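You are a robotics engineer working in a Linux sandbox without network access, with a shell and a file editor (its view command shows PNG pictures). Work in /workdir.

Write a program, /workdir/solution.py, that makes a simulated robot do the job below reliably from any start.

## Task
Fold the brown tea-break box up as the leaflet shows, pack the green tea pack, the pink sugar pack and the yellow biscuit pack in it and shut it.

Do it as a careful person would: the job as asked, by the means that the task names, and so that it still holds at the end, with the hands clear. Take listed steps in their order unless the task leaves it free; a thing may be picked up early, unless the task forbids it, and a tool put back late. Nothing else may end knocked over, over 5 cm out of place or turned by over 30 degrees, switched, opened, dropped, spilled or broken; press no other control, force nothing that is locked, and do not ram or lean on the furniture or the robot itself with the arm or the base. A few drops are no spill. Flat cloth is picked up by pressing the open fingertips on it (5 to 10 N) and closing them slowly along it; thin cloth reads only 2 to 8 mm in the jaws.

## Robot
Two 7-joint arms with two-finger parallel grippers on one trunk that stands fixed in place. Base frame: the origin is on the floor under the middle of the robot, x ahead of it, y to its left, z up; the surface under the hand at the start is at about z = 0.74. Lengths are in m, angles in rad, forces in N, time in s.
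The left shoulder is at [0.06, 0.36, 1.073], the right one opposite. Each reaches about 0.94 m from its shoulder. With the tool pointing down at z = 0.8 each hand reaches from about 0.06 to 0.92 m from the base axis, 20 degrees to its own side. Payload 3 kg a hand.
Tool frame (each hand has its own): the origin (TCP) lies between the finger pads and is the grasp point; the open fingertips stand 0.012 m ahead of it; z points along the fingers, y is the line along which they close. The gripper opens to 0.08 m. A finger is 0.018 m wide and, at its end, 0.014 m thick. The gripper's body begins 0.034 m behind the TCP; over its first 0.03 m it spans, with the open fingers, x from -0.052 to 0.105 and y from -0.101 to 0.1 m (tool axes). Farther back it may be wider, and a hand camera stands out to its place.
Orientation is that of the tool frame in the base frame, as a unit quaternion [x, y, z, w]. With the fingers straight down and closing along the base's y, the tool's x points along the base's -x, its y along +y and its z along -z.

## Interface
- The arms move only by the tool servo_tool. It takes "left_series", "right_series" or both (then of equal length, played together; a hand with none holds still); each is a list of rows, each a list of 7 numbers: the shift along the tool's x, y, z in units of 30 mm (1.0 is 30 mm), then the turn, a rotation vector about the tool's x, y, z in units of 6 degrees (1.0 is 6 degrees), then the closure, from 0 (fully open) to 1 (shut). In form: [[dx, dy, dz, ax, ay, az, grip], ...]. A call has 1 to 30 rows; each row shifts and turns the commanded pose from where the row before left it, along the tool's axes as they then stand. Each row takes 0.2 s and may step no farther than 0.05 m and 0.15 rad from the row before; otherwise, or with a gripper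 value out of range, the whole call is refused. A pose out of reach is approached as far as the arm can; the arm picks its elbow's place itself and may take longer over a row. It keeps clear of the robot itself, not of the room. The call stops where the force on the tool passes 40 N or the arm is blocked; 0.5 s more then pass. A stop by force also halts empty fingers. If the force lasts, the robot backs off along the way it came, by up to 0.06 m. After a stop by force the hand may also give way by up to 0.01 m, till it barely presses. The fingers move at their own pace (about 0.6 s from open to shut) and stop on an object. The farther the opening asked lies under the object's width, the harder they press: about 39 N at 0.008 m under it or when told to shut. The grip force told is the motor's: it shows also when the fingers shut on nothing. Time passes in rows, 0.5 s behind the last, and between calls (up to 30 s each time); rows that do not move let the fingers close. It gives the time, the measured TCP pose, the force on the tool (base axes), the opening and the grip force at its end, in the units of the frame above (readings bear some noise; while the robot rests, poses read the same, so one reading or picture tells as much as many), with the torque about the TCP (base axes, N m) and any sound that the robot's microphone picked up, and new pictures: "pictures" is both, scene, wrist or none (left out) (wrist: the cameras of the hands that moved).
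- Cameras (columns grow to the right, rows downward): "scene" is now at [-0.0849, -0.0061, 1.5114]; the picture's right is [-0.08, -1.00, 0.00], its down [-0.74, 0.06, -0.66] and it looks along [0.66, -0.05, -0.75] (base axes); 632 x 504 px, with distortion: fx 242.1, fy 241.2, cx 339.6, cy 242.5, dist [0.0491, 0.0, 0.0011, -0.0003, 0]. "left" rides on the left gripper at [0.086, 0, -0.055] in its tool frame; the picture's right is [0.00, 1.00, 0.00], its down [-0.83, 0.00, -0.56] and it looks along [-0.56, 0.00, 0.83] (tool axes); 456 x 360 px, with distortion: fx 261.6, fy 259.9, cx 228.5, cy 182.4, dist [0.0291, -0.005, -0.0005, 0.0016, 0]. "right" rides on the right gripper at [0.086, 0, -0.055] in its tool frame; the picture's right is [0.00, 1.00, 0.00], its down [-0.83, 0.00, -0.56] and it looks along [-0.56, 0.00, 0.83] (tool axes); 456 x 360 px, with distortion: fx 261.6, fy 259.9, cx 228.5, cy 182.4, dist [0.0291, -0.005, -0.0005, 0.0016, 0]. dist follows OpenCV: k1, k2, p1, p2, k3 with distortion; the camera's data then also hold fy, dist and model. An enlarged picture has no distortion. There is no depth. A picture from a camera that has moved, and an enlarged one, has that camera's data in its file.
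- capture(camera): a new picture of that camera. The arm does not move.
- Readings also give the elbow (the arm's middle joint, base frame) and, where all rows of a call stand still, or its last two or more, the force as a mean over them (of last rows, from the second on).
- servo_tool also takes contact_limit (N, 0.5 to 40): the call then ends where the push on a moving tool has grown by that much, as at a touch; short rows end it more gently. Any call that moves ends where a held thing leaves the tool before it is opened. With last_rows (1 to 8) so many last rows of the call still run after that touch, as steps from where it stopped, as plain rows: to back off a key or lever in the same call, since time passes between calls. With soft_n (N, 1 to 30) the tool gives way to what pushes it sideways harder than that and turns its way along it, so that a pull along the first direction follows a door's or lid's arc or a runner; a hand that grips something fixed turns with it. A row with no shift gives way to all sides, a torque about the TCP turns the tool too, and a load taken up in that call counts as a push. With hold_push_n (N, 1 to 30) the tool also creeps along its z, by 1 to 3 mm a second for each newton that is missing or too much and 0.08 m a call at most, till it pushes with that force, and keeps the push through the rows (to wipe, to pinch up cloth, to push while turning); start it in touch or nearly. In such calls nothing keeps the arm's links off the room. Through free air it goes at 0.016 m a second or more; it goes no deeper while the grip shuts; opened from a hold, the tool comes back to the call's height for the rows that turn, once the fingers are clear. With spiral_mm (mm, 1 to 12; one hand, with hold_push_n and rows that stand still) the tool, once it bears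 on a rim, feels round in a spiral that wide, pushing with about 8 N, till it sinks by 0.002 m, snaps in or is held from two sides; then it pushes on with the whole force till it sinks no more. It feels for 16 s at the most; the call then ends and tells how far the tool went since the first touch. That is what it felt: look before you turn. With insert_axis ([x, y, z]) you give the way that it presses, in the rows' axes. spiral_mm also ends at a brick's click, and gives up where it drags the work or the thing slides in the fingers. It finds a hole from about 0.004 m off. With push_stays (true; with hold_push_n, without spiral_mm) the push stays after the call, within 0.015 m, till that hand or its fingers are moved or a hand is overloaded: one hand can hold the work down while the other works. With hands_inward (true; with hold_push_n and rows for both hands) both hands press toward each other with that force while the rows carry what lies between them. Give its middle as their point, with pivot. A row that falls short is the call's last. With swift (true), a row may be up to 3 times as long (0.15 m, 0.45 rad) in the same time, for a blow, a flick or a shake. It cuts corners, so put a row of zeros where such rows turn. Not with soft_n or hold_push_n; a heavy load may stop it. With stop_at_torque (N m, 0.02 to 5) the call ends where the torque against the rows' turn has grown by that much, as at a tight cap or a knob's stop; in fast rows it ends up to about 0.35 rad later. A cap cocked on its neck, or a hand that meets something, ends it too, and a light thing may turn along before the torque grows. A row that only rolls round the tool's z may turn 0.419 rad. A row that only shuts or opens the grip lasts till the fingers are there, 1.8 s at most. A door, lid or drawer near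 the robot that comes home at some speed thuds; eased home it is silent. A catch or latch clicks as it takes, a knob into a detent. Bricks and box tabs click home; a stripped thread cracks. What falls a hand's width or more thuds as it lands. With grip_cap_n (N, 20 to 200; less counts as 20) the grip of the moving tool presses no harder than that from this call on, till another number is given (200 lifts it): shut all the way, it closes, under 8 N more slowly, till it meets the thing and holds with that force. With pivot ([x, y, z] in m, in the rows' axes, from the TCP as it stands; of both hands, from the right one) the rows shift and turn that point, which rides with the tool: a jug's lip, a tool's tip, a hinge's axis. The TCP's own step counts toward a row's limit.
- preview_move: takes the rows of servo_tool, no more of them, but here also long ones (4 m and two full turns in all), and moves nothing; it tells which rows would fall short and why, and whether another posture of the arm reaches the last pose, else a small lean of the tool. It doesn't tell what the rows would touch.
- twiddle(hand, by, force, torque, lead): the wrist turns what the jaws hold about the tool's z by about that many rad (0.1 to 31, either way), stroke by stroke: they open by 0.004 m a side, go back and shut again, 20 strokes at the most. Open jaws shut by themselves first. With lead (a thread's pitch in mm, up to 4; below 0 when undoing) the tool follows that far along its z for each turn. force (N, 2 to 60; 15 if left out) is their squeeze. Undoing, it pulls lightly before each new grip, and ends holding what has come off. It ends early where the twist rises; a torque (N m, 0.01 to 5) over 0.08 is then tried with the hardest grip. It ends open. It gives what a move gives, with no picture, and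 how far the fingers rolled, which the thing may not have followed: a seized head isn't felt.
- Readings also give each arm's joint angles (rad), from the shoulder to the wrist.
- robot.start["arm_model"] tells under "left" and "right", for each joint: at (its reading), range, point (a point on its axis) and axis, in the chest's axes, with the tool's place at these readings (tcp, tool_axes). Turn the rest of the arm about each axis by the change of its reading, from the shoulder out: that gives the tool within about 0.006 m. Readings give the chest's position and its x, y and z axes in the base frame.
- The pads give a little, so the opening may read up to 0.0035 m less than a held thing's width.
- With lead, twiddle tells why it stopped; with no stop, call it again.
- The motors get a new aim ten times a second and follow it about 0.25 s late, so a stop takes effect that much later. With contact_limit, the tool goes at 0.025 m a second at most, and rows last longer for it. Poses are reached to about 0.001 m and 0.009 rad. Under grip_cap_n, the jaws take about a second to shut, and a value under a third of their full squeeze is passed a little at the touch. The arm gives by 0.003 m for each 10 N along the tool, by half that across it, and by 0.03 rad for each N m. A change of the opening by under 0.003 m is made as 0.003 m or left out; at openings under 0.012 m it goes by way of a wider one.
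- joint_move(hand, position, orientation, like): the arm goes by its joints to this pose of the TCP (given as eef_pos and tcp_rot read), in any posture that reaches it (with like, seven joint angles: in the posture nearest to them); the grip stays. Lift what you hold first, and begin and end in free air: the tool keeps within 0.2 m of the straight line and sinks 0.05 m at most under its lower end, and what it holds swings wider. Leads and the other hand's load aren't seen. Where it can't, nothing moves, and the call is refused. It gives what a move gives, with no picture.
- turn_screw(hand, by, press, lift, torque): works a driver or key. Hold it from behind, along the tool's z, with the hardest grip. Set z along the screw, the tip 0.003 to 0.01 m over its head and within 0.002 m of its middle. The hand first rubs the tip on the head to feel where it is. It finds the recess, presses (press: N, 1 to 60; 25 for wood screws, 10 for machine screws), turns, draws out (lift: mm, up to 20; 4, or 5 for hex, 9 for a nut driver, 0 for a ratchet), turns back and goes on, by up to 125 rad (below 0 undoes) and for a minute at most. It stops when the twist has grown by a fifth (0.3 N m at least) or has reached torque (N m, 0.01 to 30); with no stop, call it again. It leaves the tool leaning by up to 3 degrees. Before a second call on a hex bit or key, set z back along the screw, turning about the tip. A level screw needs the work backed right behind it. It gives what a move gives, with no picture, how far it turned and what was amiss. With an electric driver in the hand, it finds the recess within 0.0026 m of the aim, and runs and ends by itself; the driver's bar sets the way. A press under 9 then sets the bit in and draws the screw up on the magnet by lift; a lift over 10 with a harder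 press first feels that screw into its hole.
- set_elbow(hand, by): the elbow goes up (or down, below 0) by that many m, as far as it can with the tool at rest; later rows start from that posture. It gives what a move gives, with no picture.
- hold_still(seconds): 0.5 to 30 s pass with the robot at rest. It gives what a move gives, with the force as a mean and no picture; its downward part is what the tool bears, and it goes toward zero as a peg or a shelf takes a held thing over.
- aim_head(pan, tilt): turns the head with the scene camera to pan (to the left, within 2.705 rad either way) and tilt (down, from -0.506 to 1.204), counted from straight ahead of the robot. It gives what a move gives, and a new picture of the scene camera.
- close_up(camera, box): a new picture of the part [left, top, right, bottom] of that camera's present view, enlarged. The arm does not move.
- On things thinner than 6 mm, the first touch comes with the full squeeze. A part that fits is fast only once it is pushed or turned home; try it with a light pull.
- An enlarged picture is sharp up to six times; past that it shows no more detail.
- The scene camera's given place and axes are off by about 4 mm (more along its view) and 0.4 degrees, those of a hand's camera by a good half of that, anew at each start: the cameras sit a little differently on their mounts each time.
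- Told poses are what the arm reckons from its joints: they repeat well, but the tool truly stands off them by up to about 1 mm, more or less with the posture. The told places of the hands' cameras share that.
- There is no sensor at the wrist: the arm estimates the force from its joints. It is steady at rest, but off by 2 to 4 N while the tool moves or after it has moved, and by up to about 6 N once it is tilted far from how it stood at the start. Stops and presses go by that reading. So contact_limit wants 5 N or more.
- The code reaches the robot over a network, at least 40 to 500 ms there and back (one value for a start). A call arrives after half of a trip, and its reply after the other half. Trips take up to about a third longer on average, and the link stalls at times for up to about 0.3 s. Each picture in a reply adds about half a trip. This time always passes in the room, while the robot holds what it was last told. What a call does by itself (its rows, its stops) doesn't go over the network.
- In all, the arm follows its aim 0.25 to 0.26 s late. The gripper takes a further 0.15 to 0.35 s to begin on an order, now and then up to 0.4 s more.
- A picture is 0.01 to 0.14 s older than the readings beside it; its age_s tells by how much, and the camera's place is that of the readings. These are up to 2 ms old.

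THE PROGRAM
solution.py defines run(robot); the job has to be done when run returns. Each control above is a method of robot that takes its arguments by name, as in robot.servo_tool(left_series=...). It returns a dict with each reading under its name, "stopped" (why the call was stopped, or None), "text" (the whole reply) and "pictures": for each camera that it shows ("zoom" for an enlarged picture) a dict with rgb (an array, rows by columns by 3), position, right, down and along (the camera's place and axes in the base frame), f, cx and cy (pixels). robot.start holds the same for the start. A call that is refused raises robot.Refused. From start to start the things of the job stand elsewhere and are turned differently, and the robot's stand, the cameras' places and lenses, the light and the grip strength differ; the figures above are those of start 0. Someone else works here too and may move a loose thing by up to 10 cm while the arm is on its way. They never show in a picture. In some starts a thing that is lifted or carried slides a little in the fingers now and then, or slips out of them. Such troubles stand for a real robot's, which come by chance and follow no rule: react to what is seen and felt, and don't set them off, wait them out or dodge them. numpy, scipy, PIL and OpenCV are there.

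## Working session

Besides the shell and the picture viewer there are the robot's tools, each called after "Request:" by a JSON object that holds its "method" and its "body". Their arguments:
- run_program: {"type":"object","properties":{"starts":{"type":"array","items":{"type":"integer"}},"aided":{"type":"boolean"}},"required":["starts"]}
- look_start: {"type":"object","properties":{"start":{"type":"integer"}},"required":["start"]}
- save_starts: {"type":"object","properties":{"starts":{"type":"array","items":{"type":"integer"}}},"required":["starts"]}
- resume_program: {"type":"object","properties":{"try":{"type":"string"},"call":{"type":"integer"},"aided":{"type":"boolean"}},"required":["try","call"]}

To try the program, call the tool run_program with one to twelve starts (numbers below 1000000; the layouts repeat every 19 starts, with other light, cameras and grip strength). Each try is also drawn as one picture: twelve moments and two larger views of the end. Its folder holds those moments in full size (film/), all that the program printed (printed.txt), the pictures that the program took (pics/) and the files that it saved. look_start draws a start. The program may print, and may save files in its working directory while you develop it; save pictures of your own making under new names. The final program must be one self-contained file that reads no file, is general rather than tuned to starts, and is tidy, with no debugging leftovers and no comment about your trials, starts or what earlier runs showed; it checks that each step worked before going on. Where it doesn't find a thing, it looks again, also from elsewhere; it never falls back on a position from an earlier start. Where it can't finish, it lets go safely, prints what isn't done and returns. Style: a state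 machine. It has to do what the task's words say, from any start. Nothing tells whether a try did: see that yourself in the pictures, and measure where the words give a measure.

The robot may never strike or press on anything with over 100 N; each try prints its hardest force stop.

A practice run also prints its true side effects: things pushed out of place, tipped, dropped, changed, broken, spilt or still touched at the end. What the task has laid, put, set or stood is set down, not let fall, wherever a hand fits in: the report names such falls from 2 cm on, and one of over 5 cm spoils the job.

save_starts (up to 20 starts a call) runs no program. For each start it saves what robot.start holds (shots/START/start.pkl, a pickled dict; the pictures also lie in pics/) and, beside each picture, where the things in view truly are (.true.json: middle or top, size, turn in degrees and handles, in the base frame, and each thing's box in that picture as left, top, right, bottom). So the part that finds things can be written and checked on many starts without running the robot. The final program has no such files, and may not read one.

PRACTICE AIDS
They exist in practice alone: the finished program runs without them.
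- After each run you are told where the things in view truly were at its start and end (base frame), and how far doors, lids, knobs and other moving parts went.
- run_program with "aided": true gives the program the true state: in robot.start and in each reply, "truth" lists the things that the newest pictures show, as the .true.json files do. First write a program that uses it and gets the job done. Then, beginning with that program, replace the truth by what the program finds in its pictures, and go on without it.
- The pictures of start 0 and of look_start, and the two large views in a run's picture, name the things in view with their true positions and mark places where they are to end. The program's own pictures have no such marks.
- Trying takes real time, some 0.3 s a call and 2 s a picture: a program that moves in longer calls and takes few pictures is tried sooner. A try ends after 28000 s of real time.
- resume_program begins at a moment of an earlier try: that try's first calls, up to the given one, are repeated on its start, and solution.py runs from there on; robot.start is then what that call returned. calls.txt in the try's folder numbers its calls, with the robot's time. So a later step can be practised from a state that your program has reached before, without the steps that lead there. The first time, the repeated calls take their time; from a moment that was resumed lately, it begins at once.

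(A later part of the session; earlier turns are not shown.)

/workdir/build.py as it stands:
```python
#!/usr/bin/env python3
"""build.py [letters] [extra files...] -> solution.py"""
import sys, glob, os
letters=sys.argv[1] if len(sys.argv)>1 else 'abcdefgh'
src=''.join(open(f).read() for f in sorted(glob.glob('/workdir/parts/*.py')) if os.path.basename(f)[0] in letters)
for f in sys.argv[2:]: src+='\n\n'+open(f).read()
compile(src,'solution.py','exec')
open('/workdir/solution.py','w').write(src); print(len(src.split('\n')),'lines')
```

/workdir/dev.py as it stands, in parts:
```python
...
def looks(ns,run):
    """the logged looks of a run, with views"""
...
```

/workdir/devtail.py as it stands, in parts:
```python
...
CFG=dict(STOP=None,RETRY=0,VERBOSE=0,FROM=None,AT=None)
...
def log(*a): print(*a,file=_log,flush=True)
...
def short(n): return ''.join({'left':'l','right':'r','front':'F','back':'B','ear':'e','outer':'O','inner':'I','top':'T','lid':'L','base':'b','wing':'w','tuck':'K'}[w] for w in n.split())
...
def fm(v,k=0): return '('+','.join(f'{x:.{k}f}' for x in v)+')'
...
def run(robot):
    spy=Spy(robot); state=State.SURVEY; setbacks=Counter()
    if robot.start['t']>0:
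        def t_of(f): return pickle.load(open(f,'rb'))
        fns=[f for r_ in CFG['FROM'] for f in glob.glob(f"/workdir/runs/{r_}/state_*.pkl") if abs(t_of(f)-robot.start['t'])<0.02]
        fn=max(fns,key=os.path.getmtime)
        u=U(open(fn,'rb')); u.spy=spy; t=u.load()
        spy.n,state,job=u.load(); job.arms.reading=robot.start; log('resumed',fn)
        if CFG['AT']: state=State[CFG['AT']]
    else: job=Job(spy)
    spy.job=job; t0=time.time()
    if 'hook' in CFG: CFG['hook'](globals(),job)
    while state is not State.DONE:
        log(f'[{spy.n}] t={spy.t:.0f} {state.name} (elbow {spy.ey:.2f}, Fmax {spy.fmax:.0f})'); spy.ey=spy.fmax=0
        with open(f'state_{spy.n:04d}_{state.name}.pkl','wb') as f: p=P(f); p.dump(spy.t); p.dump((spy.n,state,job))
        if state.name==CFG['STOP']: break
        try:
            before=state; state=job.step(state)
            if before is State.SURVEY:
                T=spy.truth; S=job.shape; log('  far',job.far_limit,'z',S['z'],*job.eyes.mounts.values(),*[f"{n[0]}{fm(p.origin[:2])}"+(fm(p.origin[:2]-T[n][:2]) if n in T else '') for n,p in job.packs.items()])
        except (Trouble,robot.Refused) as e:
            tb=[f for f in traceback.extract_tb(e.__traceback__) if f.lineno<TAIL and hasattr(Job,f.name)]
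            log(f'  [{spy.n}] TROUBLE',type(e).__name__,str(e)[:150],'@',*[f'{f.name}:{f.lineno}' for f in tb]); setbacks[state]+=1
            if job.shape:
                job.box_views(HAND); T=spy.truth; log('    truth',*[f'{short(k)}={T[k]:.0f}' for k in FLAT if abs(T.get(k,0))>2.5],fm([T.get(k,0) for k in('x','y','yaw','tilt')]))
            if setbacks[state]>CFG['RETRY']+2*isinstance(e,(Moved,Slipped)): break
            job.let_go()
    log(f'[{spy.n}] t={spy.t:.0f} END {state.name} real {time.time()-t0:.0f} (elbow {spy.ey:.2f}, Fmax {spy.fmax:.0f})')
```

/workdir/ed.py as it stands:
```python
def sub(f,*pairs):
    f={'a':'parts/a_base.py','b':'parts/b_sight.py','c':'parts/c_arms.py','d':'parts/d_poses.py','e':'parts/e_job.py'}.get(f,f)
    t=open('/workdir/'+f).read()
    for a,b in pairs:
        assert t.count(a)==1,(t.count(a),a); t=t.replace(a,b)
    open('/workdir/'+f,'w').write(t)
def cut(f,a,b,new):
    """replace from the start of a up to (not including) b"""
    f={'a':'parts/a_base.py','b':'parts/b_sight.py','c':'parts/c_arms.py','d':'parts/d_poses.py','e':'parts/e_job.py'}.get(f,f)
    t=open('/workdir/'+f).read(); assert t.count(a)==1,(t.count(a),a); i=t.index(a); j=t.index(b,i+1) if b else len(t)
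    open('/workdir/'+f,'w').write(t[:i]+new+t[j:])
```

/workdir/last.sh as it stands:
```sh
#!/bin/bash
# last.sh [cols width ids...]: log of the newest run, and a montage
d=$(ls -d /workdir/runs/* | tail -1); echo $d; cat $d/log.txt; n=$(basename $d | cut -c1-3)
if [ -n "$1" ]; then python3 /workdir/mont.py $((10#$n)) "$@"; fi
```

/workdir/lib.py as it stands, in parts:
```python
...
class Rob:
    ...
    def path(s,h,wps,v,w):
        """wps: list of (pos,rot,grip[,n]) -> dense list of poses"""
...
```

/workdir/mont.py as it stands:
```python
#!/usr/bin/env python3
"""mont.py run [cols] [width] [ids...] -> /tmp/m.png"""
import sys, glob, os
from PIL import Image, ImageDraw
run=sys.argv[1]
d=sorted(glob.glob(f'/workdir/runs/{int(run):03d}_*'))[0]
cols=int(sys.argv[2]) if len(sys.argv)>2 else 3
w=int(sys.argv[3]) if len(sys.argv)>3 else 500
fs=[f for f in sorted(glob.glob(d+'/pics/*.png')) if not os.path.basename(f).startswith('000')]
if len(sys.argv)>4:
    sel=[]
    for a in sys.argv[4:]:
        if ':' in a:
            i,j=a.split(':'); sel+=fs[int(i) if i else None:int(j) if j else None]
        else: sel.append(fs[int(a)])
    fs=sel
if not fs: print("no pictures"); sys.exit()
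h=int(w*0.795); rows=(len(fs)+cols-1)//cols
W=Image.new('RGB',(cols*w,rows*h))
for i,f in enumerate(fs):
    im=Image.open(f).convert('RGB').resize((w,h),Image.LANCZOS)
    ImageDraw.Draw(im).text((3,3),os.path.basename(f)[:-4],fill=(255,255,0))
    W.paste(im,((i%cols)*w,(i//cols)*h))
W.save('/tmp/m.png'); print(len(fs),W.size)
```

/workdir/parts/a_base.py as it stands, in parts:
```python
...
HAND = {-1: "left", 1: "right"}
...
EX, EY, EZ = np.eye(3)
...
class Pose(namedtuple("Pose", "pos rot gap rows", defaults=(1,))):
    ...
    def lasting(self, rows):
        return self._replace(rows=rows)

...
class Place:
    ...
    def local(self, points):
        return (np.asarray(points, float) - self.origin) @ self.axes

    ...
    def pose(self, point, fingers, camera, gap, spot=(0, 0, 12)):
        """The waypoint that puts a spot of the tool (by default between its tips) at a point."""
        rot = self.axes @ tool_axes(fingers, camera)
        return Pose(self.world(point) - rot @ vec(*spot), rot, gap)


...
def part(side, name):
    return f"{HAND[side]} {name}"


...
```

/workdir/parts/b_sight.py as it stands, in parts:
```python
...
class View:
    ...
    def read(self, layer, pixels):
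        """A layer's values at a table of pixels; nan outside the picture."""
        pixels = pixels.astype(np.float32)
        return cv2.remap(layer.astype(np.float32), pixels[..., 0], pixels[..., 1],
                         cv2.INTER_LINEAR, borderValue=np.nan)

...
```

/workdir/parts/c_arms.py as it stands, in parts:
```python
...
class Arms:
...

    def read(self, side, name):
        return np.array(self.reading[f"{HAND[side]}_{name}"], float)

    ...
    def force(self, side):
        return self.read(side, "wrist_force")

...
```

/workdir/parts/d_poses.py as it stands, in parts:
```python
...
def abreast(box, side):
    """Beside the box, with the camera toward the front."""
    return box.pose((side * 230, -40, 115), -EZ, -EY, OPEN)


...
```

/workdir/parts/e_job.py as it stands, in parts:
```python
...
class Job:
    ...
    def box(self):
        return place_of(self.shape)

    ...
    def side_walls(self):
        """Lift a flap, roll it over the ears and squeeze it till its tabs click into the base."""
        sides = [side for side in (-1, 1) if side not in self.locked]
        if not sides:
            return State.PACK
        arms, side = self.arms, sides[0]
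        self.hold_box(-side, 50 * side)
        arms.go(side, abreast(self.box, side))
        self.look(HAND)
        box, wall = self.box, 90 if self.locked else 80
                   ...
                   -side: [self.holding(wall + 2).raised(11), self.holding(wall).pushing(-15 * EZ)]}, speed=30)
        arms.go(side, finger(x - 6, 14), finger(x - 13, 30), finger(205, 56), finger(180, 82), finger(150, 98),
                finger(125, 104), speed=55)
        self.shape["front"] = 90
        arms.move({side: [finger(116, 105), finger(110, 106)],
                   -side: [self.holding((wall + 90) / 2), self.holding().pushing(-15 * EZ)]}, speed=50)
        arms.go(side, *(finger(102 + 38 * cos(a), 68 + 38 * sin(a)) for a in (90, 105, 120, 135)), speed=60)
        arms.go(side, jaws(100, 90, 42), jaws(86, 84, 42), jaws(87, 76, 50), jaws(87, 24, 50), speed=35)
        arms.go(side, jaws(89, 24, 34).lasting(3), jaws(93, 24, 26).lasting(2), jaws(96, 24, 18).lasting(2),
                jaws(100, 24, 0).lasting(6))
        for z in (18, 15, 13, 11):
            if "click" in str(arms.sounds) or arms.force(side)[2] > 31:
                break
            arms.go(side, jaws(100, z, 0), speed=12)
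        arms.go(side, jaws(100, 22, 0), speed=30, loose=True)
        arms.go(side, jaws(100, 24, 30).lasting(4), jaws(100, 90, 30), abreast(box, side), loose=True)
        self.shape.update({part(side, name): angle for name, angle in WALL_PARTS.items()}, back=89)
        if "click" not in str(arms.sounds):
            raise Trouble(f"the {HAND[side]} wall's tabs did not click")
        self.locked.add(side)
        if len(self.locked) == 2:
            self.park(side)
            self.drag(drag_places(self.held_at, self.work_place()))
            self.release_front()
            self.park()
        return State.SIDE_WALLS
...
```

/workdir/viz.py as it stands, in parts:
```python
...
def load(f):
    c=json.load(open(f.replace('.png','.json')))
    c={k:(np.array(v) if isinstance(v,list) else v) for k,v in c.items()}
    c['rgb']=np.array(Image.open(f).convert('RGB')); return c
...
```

View /tmp/m.png

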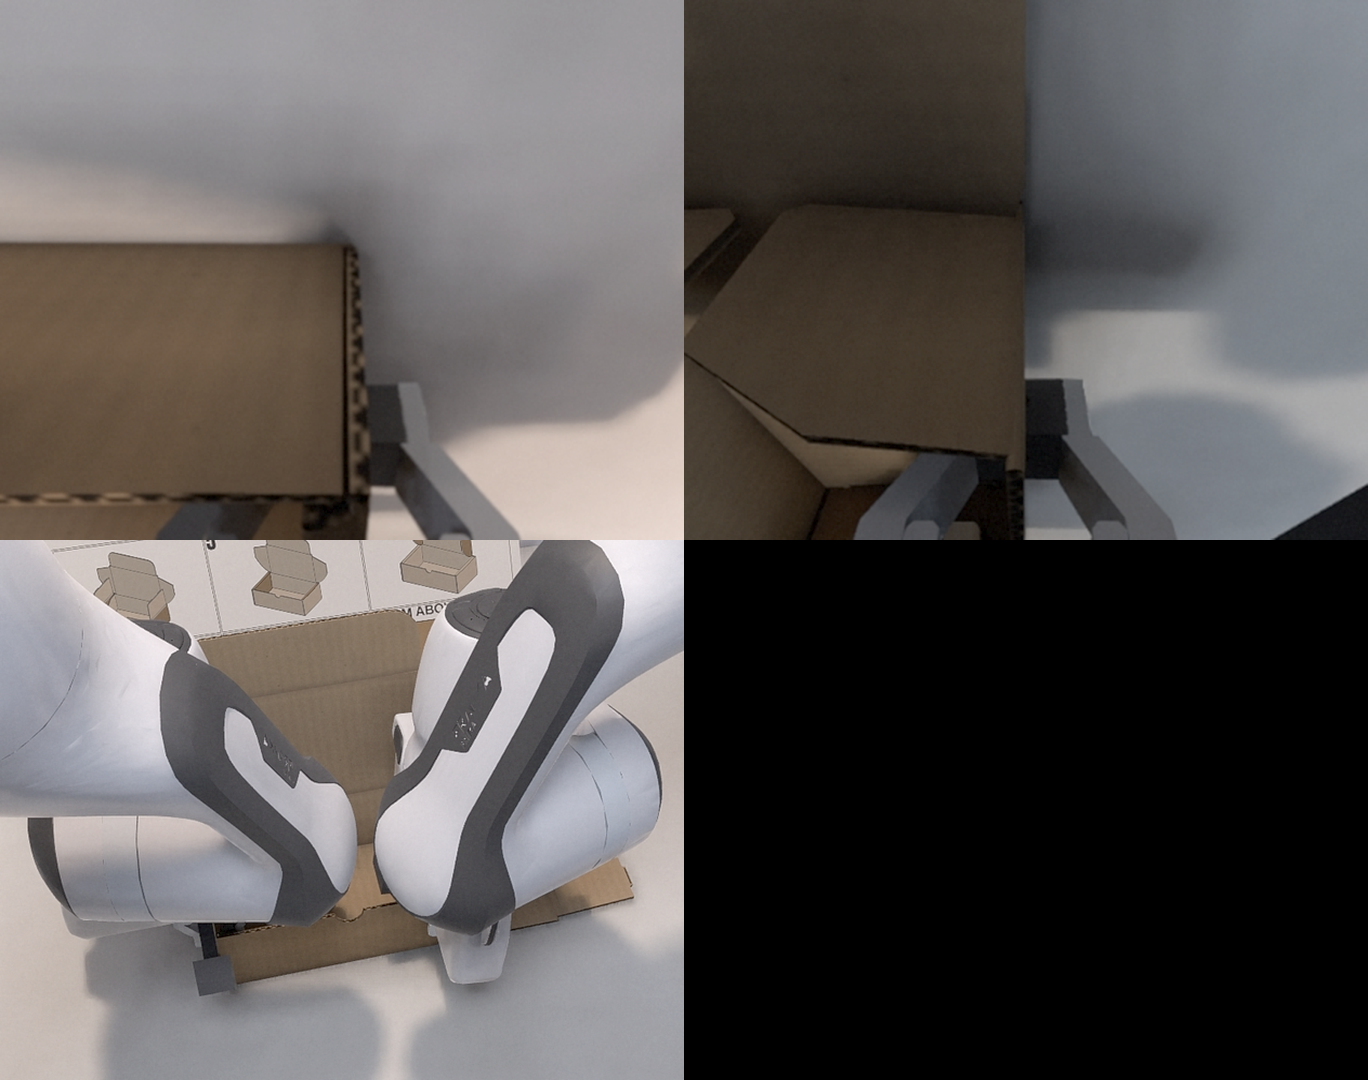

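```bash
cd /workdir; python3 - <<'EOF'
from ed import *
sub('devtail.py',("        fn=max(fns,key=os.path.getmtime)\n","        fn=CFG.get('STATE') or max(fns,key=os.path.getmtime)\n"),
("    if 'hook' in CFG: CFG['hook'](globals(),job)\n","    if 'hook' in CFG: CFG['hook'](globals(),job)\n    if 'lab' in CFG:\n        for s in HAND: job.arms.aim[s]=job.arms.pose(s)\n        exec(CFG['lab'],dict(globals(),job=job,self=job,arms=job.arms,spy=spy)); return\n"))
EOF
cat > cfg.py <<'EOF'
FROM=[]
STATE='/workdir/runs/079_start12/state_0170_SIDE_WALLS.pkl'
lab='''
import pickle
side=-1; self.shape.update(pickle.load(open('/workdir/runs/079_start12/looks.pkl','rb'))[-1]['fit']); box=self.box
def jaws(x, z, gap, y=-30): return box.pose((side * x, y, z), -EZ, -EY, gap)
def show(tag):
    p=arms.pose(side); F=box.axes.T@arms.force(side); spy.capture(camera='right'); spy.capture(camera='left'); T=spy.truth
    log(tag,fm(box.local(p.pos+p.rot[:,2]*12),1),'F',fm(F),f'g{p.gap:.1f}/{arms.read(side,"grip_force"):.0f}',*[f"{short(k)}={T[k]:.1f}" for k in ('left outer','left top','left inner','left front ear','left back ear','back')],arms.sounds)
def go(*a,**k):
    try: arms.go(side,*a,**k)
    except Stopped as e: log('stop',e)
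show('start')
go(jaws(89, 24, 34).lasting(3), jaws(93, 24, 26).lasting(2), jaws(96, 24, 18).lasting(2)); show('18')
go(jaws(98, 24, 14).lasting(3)); show('14')
go(jaws(99.8, 24, 10.3).lasting(4)); show('10.3')
for z in (21,18,15,12):
    go(jaws(99.8, z, 10.3),speed=12); show(f'z{z}')
    if arms.sounds: break
if not arms.sounds: go(jaws(100, z, 0).lasting(6)); show('shut')
'''
EOF
./build.py abcde devtail.py
```

```text
1809 lines
```

Request:
{"method": "resume_program", "body": {"try": "079_start12", "call": 188, "aided": true}}

```text
start 12: the program ran to its end; ended at 379 s after 26 calls; force stops 1, the hardest at 40 N; side effects: tea mailer front is still touched; tea mailer left side is still touched; tea mailer left inner is still touched; picture: runs/086_start12/film.png
truly, at the start (base frame, m): brown tea-break box middle [0.427, -0.145, 0.741], turned -127.0 degrees; green tea pack middle [0.666, 0.224, 0.749], turned 97.0 degrees; brown tea-break box inside top [0.43, -0.147, 0.743], turned -127.0 degrees; pink sugar pack middle [0.526, -0.462, 0.748], turned 160.0 degrees; yellow biscuit pack middle [0.399, -0.417, 0.749], turned 112.0 degrees; brown tea-break box left inner wall middle [0.551, 0.017, 0.741], turned to 0.0 degrees (shut 90.0, open 0.0); brown tea-break box left wall top middle [0.53, -0.01, 0.741], turned to 0.0 degrees (shut 90.0, open 0.0); brown tea-break box left outer wall middle [0.509, -0.037, 0.741], turned to -0.0 degrees (shut 90.0, open 0.0); brown tea-break box left front ear middle [0.433, 0.01, 0.741], turned to -0.0 degrees (shut 90.0, open 0.0); brown tea-break box left back ear middle [0.574, -0.099, 0.741], turned to 0.0 degrees (shut 90.0, open 0.0); brown tea-break box right lid wing middle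 [0.5, -0.346, 0.741], turned to 0.0 degrees (shut 90.0, open 0.0); brown tea-break box right back ear middle [0.421, -0.299, 0.741], turned to 0.0 degrees (shut 90.0, open 0.0); brown tea-break box front wall middle [0.355, -0.09, 0.741], turned to 0.0 degrees (shut 90.0, open 0.0); brown tea-break box left lid wing middle [0.64, -0.163, 0.741], turned to 0.0 degrees (shut 90.0, open 0.0); brown tea-break box back wall middle [0.499, -0.2, 0.741], turned to -0.0 degrees (shut 90.0, open 0.0); brown tea-break box lid middle [0.569, -0.254, 0.741], turned to -0.0 degrees (shut 90.0, open 0.0)
truly, at the end (base frame, m): brown tea-break box middle [0.506, -0.05, 0.742], turned -90.0 degrees; pink sugar pack middle [0.526, -0.462, 0.748], turned 160.0 degrees; yellow biscuit pack middle [0.399, -0.417, 0.749], turned 112.0 degrees; brown tea-break box left front ear middle [0.473, 0.05, 0.772], turned to 89.6 degrees (shut 90.0, open 0.0); brown tea-break box left outer wall middle [0.506, 0.053, 0.773], turned to 90.0 degrees (shut 90.0, open 0.0); brown tea-break box left inner wall middle [0.506, 0.047, 0.775], turned to 102.7 degrees (shut 90.0, open 0.0); brown tea-break box left wall top middle [0.506, 0.05, 0.805], turned to 77.6 degrees (shut 90.0, open 0.0); brown tea-break box right front ear middle [0.473, -0.151, 0.772], turned to 86.1 degrees (shut 90.0, open 0.0); brown tea-break box left back ear middle [0.54, 0.05, 0.773], turned to 89.6 degrees (shut 90.0, open 0.0); brown tea-break box front wall middle [0.447, -0.05, 0.773], turned to 89.8 degrees (shut 90.0, open 0.0); brown tea-break box right outer wall middle [0.506, -0.185, 0.742], turned to 0.1 degrees (shut 90.0, open 0.0); brown tea-break box right back ear middle [0.54, -0.152, 0.773], turned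 to 85.9 degrees (shut 90.0, open 0.0); brown tea-break box back wall middle [0.566, -0.05, 0.773], turned to 87.3 degrees (shut 90.0, open 0.0); brown tea-break box right inner wall middle [0.506, -0.254, 0.743], turned to 0.1 degrees (shut 90.0, open 0.0); brown tea-break box lid middle [0.57, -0.05, 0.862], turned to 0.8 degrees (shut 90.0, open 0.0); brown tea-break box tuck flap middle [0.573, -0.05, 0.947], turned to -0.0 degrees (shut 90.0, open 0.0)
truly, parts that move: brown tea-break box left inner wall turns from 90 (shut) to 0 (open) degrees: 0 at the start, -0.1 to 105.8 on the way, 102.7 at the end; brown tea-break box left wall top turns from 90 (shut) to 0 (open) degrees: 0 at the start, -0.7 to 98.1 on the way, 77.6 at the end; brown tea-break box left outer wall turns from 90 (shut) to 0 (open) degrees: -0 at the start, -1.4 to 90 on the way, 90 at the end; brown tea-break box left front ear turns from 90 (shut) to 0 (open) degrees: -0 at the start, -0 to 150.9 on the way, 89.6 at the end; brown tea-break box left back ear turns from 90 (shut) to 0 (open) degrees: 0 at the start, -69.6 to 146.7 on the way, 89.6 at the end; brown tea-break box right lid wing turns from 90 (shut) to 0 (open) degrees: 0 at the start, 0 to 7.2 on the way, 0.9 at the end; brown tea-break box right back ear turns from 90 (shut) to 0 (open) degrees: 0 at the start, -69.6 to 148 on the way, 85.9 at the end; brown tea-break box front wall turns from 90 (shut) to 0 (open) degrees: 0 at the start, -0.4 to 119.4 on the way, 89.8 at the end
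```

```bash
cd /workdir; ./last.sh | cut -c1-200
```

```text
/workdir/runs/086_start12
resumed /workdir/runs/079_start12/state_0170_SIDE_WALLS.pkl
start (-87.2,-30.0,24.3) F (0,1,1) g50.1/1 lO=89.0 lT=98.1 lI=43.1 lFe=89.5 lBe=89.4 B=87.2 []
18 (-94.8,-29.3,25.5) F (3,2,3) g20.5/11 lO=89.0 lT=89.0 lI=75.5 lFe=89.5 lBe=89.4 B=87.1 []
14 (-96.9,-29.4,25.9) F (3,1,5) g17.2/15 lO=89.1 lT=79.3 lI=89.6 lFe=89.5 lBe=89.4 B=87.1 []
10.3 (-99.3,-29.7,26.6) F (1,-0,8) g12.3/8 lO=89.6 lT=70.2 lI=105.1 lFe=89.5 lBe=89.5 B=87.1 []
z21 (-99.1,-29.6,25.9) F (1,0,12) g12.3/9 lO=89.6 lT=70.2 lI=105.3 lFe=89.5 lBe=89.5 B=87.1 []
z18 (-99.1,-29.3,23.3) F (1,-0,12) g12.3/9 lO=89.7 lT=70.0 lI=105.6 lFe=89.5 lBe=89.5 B=87.1 []
z15 (-99.1,-29.1,22.3) F (-0,-1,15) g12.3/9 lO=89.7 lT=70.0 lI=105.8 lFe=89.5 lBe=89.5 B=87.1 []
z12 (-99.1,-29.0,22.2) F (-2,-5,25) g12.3/8 lO=89.7 lT=70.0 lI=105.8 lFe=89.5 lBe=89.5 B=87.1 []
   [194] stopped stopped in row 6 (left hand): the force on the tool passed its limit at 40 N (the readings are from after the 
stop stopped in row 6 (left hand): the force on the tool passed its limit at 40 N (the readings are from after the stop); the commanded pose is now the measured one
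shut (-100.3,-28.0,22.0) F (1,1,1) g9.1/39 lO=90.0 lT=77.6 lI=102.7 lFe=89.6 lBe=89.6 B=87.1 []
```

```bash
cd /workdir; python3 - <<'EOF'
s=open('cfg.py').read()
i=s.index("show('start')")
s=s[:i]+'''go(jaws(89, 24, 34).lasting(3), jaws(93, 24, 26).lasting(2), jaws(96, 24, 18).lasting(2), jaws(100, 24, 6).lasting(6)); show('6')
for z in (22,20,18,16,14):
    go(jaws(100, z, 6),speed=12); show(f'z{z}')
    if arms.sounds: break
\'\'\'
'''
open('cfg.py','w').write(s)
EOF
./build.py abcde devtail.py
```

```text
1809 lines
```

Request:
{"method": "resume_program", "body": {"try": "079_start12", "call": 188, "aided": true}}

```text
start 12: the program ran to its end; ended at 372 s after 15 calls; force stops 0; side effects: tea mailer front is still touched; tea mailer left side is still touched; tea mailer left inner is still touched; picture: runs/087_start12/film.png
truly, at the start (base frame, m): brown tea-break box middle [0.427, -0.145, 0.741], turned -127.0 degrees; green tea pack middle [0.666, 0.224, 0.749], turned 97.0 degrees; brown tea-break box inside top [0.43, -0.147, 0.743], turned -127.0 degrees; pink sugar pack middle [0.526, -0.462, 0.748], turned 160.0 degrees; yellow biscuit pack middle [0.399, -0.417, 0.749], turned 112.0 degrees; brown tea-break box left inner wall middle [0.551, 0.017, 0.741], turned to 0.0 degrees (shut 90.0, open 0.0); brown tea-break box left wall top middle [0.53, -0.01, 0.741], turned to 0.0 degrees (shut 90.0, open 0.0); brown tea-break box left outer wall middle [0.509, -0.037, 0.741], turned to -0.0 degrees (shut 90.0, open 0.0); brown tea-break box left front ear middle [0.433, 0.01, 0.741], turned to -0.0 degrees (shut 90.0, open 0.0); brown tea-break box left back ear middle [0.574, -0.099, 0.741], turned to 0.0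 degrees (shut 90.0, open 0.0); brown tea-break box right lid wing middle [0.5, -0.346, 0.741], turned to 0.0 degrees (shut 90.0, open 0.0); brown tea-break box right back ear middle [0.421, -0.299, 0.741], turned to 0.0 degrees (shut 90.0, open 0.0); brown tea-break box front wall middle [0.355, -0.09, 0.741], turned to 0.0 degrees (shut 90.0, open 0.0); brown tea-break box left lid wing middle [0.64, -0.163, 0.741], turned to 0.0 degrees (shut 90.0, open 0.0); brown tea-break box back wall middle [0.499, -0.2, 0.741], turned to -0.0 degrees (shut 90.0, open 0.0); brown tea-break box lid middle [0.569, -0.254, 0.741], turned to -0.0 degrees (shut 90.0, open 0.0)
truly, at the end (base frame, m): brown tea-break box middle [0.506, -0.051, 0.741], turned -90.0 degrees; brown tea-break box inside top [0.51, -0.051, 0.743], turned -90.0 degrees; pink sugar pack middle [0.526, -0.462, 0.748], turned 160.0 degrees; yellow biscuit pack middle [0.399, -0.417, 0.749], turned 112.0 degrees; brown tea-break box left front ear middle [0.473, 0.05, 0.772], turned to 89.6 degrees (shut 90.0, open 0.0); brown tea-break box left inner wall middle [0.506, 0.046, 0.775], turned to 100.0 degrees (shut 90.0, open 0.0); brown tea-break box left outer wall middle [0.506, 0.053, 0.773], turned to 90.1 degrees (shut 90.0, open 0.0); brown tea-break box left wall top middle [0.506, 0.049, 0.805], turned to 80.4 degrees (shut 90.0, open 0.0); brown tea-break box right front ear middle [0.473, -0.152, 0.772], turned to 86.1 degrees (shut 90.0, open 0.0); brown tea-break box left back ear middle [0.54, 0.05, 0.773], turned to 89.7 degrees (shut 90.0, open 0.0); brown tea-break box front wall middle [0.447, -0.05, 0.773], turned to 90.2 degrees (shut 90.0, open 0.0); brown tea-break box right outer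 wall middle [0.506, -0.186, 0.742], turned to 0.1 degrees (shut 90.0, open 0.0); brown tea-break box right back ear middle [0.54, -0.152, 0.773], turned to 85.9 degrees (shut 90.0, open 0.0); brown tea-break box back wall middle [0.566, -0.051, 0.773], turned to 87.3 degrees (shut 90.0, open 0.0); brown tea-break box right inner wall middle [0.505, -0.255, 0.742], turned to 0.1 degrees (shut 90.0, open 0.0); brown tea-break box lid middle [0.57, -0.051, 0.862], turned to 0.7 degrees (shut 90.0, open 0.0)
truly, parts that move: brown tea-break box left inner wall turns from 90 (shut) to 0 (open) degrees: 0 at the start, 0 to 109.6 on the way, 100 at the end; brown tea-break box left wall top turns from 90 (shut) to 0 (open) degrees: 0 at the start, 0 to 98.1 on the way, 80.4 at the end; brown tea-break box left outer wall turns from 90 (shut) to 0 (open) degrees: -0 at the start, -0 to 90.1 on the way, 90.1 at the end; brown tea-break box left front ear turns from 90 (shut) to 0 (open) degrees: -0 at the start, -0 to 89.6 on the way, 89.6 at the end; brown tea-break box left back ear turns from 90 (shut) to 0 (open) degrees: 0 at the start, 0 to 89.7 on the way, 89.7 at the end; brown tea-break box right lid wing turns from 90 (shut) to 0 (open) degrees: 0 at the start, 0 to 0 on the way, 0 at the end; brown tea-break box right back ear turns from 90 (shut) to 0 (open) degrees: 0 at the start, 0 to 85.9 on the way, 85.9 at the end; brown tea-break box front wall turns from 90 (shut) to 0 (open) degrees: 0 at the start, 0 to 90.4 on the way, 90.2 at the end
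```

```bash
cd /workdir; ./last.sh | cut -c1-200
```

```text
/workdir/runs/087_start12
resumed /workdir/runs/079_start12/state_0170_SIDE_WALLS.pkl
6 (-99.4,-29.2,26.6) F (2,2,6) g9.1/22 lO=90.0 lT=70.5 lI=109.5 lFe=89.6 lBe=89.6 B=86.6 []
z22 (-99.4,-29.2,26.5) F (0,1,10) g9.1/22 lO=90.0 lT=70.6 lI=109.5 lFe=89.6 lBe=89.6 B=86.6 []
z20 (-99.4,-29.2,26.5) F (-1,-1,17) g9.1/21 lO=90.0 lT=70.9 lI=109.1 lFe=89.6 lBe=89.6 B=86.6 []
z18 (-99.3,-29.2,26.1) F (-1,-2,20) g9.2/22 lO=90.0 lT=75.2 lI=105.0 lFe=89.6 lBe=89.6 B=86.6 []
   [183] heard click, click
z16 (-99.3,-28.9,25.4) F (-2,-3,22) g9.4/22 lO=90.1 lT=80.3 lI=100.0 lFe=89.6 lBe=89.7 B=87.2 ['click, click']
```

```bash
cd /workdir; python3 - <<'EOF'
from ed import *
cut('e','''        arms.go(side, jaws(89, 24, 34)''','''        self.shape.update({part(side, name): angle''','''        for _ in range(3):
            arms.go(side, jaws(89, 24, 34).lasting(3), jaws(93, 24, 26).lasting(2), jaws(96, 24, 18).lasting(2),
                    jaws(100, 24, 6).lasting(6))
            for z in (19, 17, 15.5, 14, 13):
                if not arms.heard("click") and arms.force(side)[2] < 31:
                    arms.go(side, jaws(100, z, 6), speed=12)
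            arms.go(side, jaws(100, 24, 6), speed=30, loose=True)
            if arms.heard("click"):
                break
        arms.go(side, jaws(100, 24, 30).lasting(4), jaws(100, 90, 30), abreast(box, side), loose=True)
''')
sub('e',('if "click" not in str(arms.sounds):','if not arms.heard("click"):'),
('''        """Lift a flap, roll it over the ears and squeeze it till its tabs click into the base."""''','''        """Lift a flap and roll it over the ears; in a light grip, stroke it down till its tabs click."""'''))
sub('c',('''    def read(self, side, name):''','''    def heard(self, sound):
        return any(sound in heard for heard in self.sounds)

    def read(self, side, name):'''))
EOF
cat > cfg.py <<'EOF'
RETRY=1
FROM=[]
EOF
./build.py abcde devtail.py; cat kin.py | head -30; timeout 550 python3 kin.py 0 2 4 5 9 12 16 PLACE_BLANK 2>&1 | cut -c1-220 | tail -30
```

```text
1814 lines
"""kinematic dry run of the job: kin.py layouts... [-v]"""
import sys, re, glob, json, pickle, numpy as np
from scipy.spatial.transform import Rotation as Rot
import model, dev
from model import ARMS
from ikfit import step
src=''.join(open(f).read() for f in sorted(glob.glob('/workdir/parts/*.py')))
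i=src.index('class Job:'); src=src[:i]+re.sub(r'raise (Trouble|Moved|Slipped)\((?!"no hand|"the arms cannot).*\)\n','pass\n',src[i:])
import os
for a_,b_ in eval(os.environ.get('SUB','[]')):
    assert a_ in src,a_; src=src.replace(a_,b_)
ns={}; exec(compile(src,'sol','exec'),ns); globals().update({k:v for k,v in ns.items() if k[:2]!='__'})
VERB='-v' in sys.argv
import traceback
def where(): return '>'.join(f'{f.name}:{f.lineno}' for f in traceback.extract_stack() if f.filename=='sol' and hasattr(Job,f.name) and f.name!='step')
def armarm(q):
    S=[]
    for h in ('left','right'):
        a=ARMS[h]; p,R,_,_=a.fk(q[h]); s=a.spheres(q[h])
        hb=[(*(p+R@np.array(v)/1000),r/1000) for v,r in (((0,-78,-62),28),((0,-40,-62),28),((0,0,-70),32),((0,40,-62),28),((0,78,-62),28),((90,0,-62),18),((-35,0,-65),22))]
        S.append(np.vstack([s,hb]))
    return 1000*(np.linalg.norm(S[0][:,None,:3]-S[1][None,:,:3],axis=2)-S[0][:,None,3]-S[1][None,:,3]).min()
class Fake:
    class Refused(Exception): pass
    def __init__(s,st):
        s.q={h:np.array(st[h+'_joint angles']) for h in ARMS}; s.g={h:.08 for h in ARMS}; s.t=0; s.start=dict(st,**s.reading()); s.cmd={h:ARMS[h].fk(s.q[h])[:2] for h in ARMS}; s.worst={}; s.calls=0
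    def reading(s):
        r={'stopped':None,'t':s.t,'heard':'click'}
        for h,a in ARMS.items():
            p,R,P,A=a.fk(s.q[h]); r.update({h+'_eef_pos':p,h+'_tcp_rot':Rot.from_matrix(R).as_quat(),h+'_joint angles':s.q[h],h+'_elbow':P[3],h+'_finger_gap':s.g[h],h+'_wrist_force':np.zeros(3)})
0 FRONT_WALL 69s aa=7.65@front_wall:1363>catch_edge:1154
0 end PLACE_BLANK t=91 calls=40
2 end PLACE_BLANK t=89 calls=40
4 FRONT_WALL 69s ey=-0.48@front_wall:1383>park:1113 aa=7.65@front_wall:1363>catch_edge:1154
4 end PLACE_BLANK t=91 calls=40
5 FRONT_WALL 69s aa=7.65@front_wall:1363>catch_edge:1154
5 end PLACE_BLANK t=89 calls=40
9 FRONT_WALL 69s aa=7.65@front_wall:1363>catch_edge:1154
9 end PLACE_BLANK t=89 calls=40
12 FRONT_WALL 69s aa=7.65@front_wall:1363>catch_edge:1154
12 end PLACE_BLANK t=74 calls=31
16 end PLACE_BLANK t=89 calls=40
```

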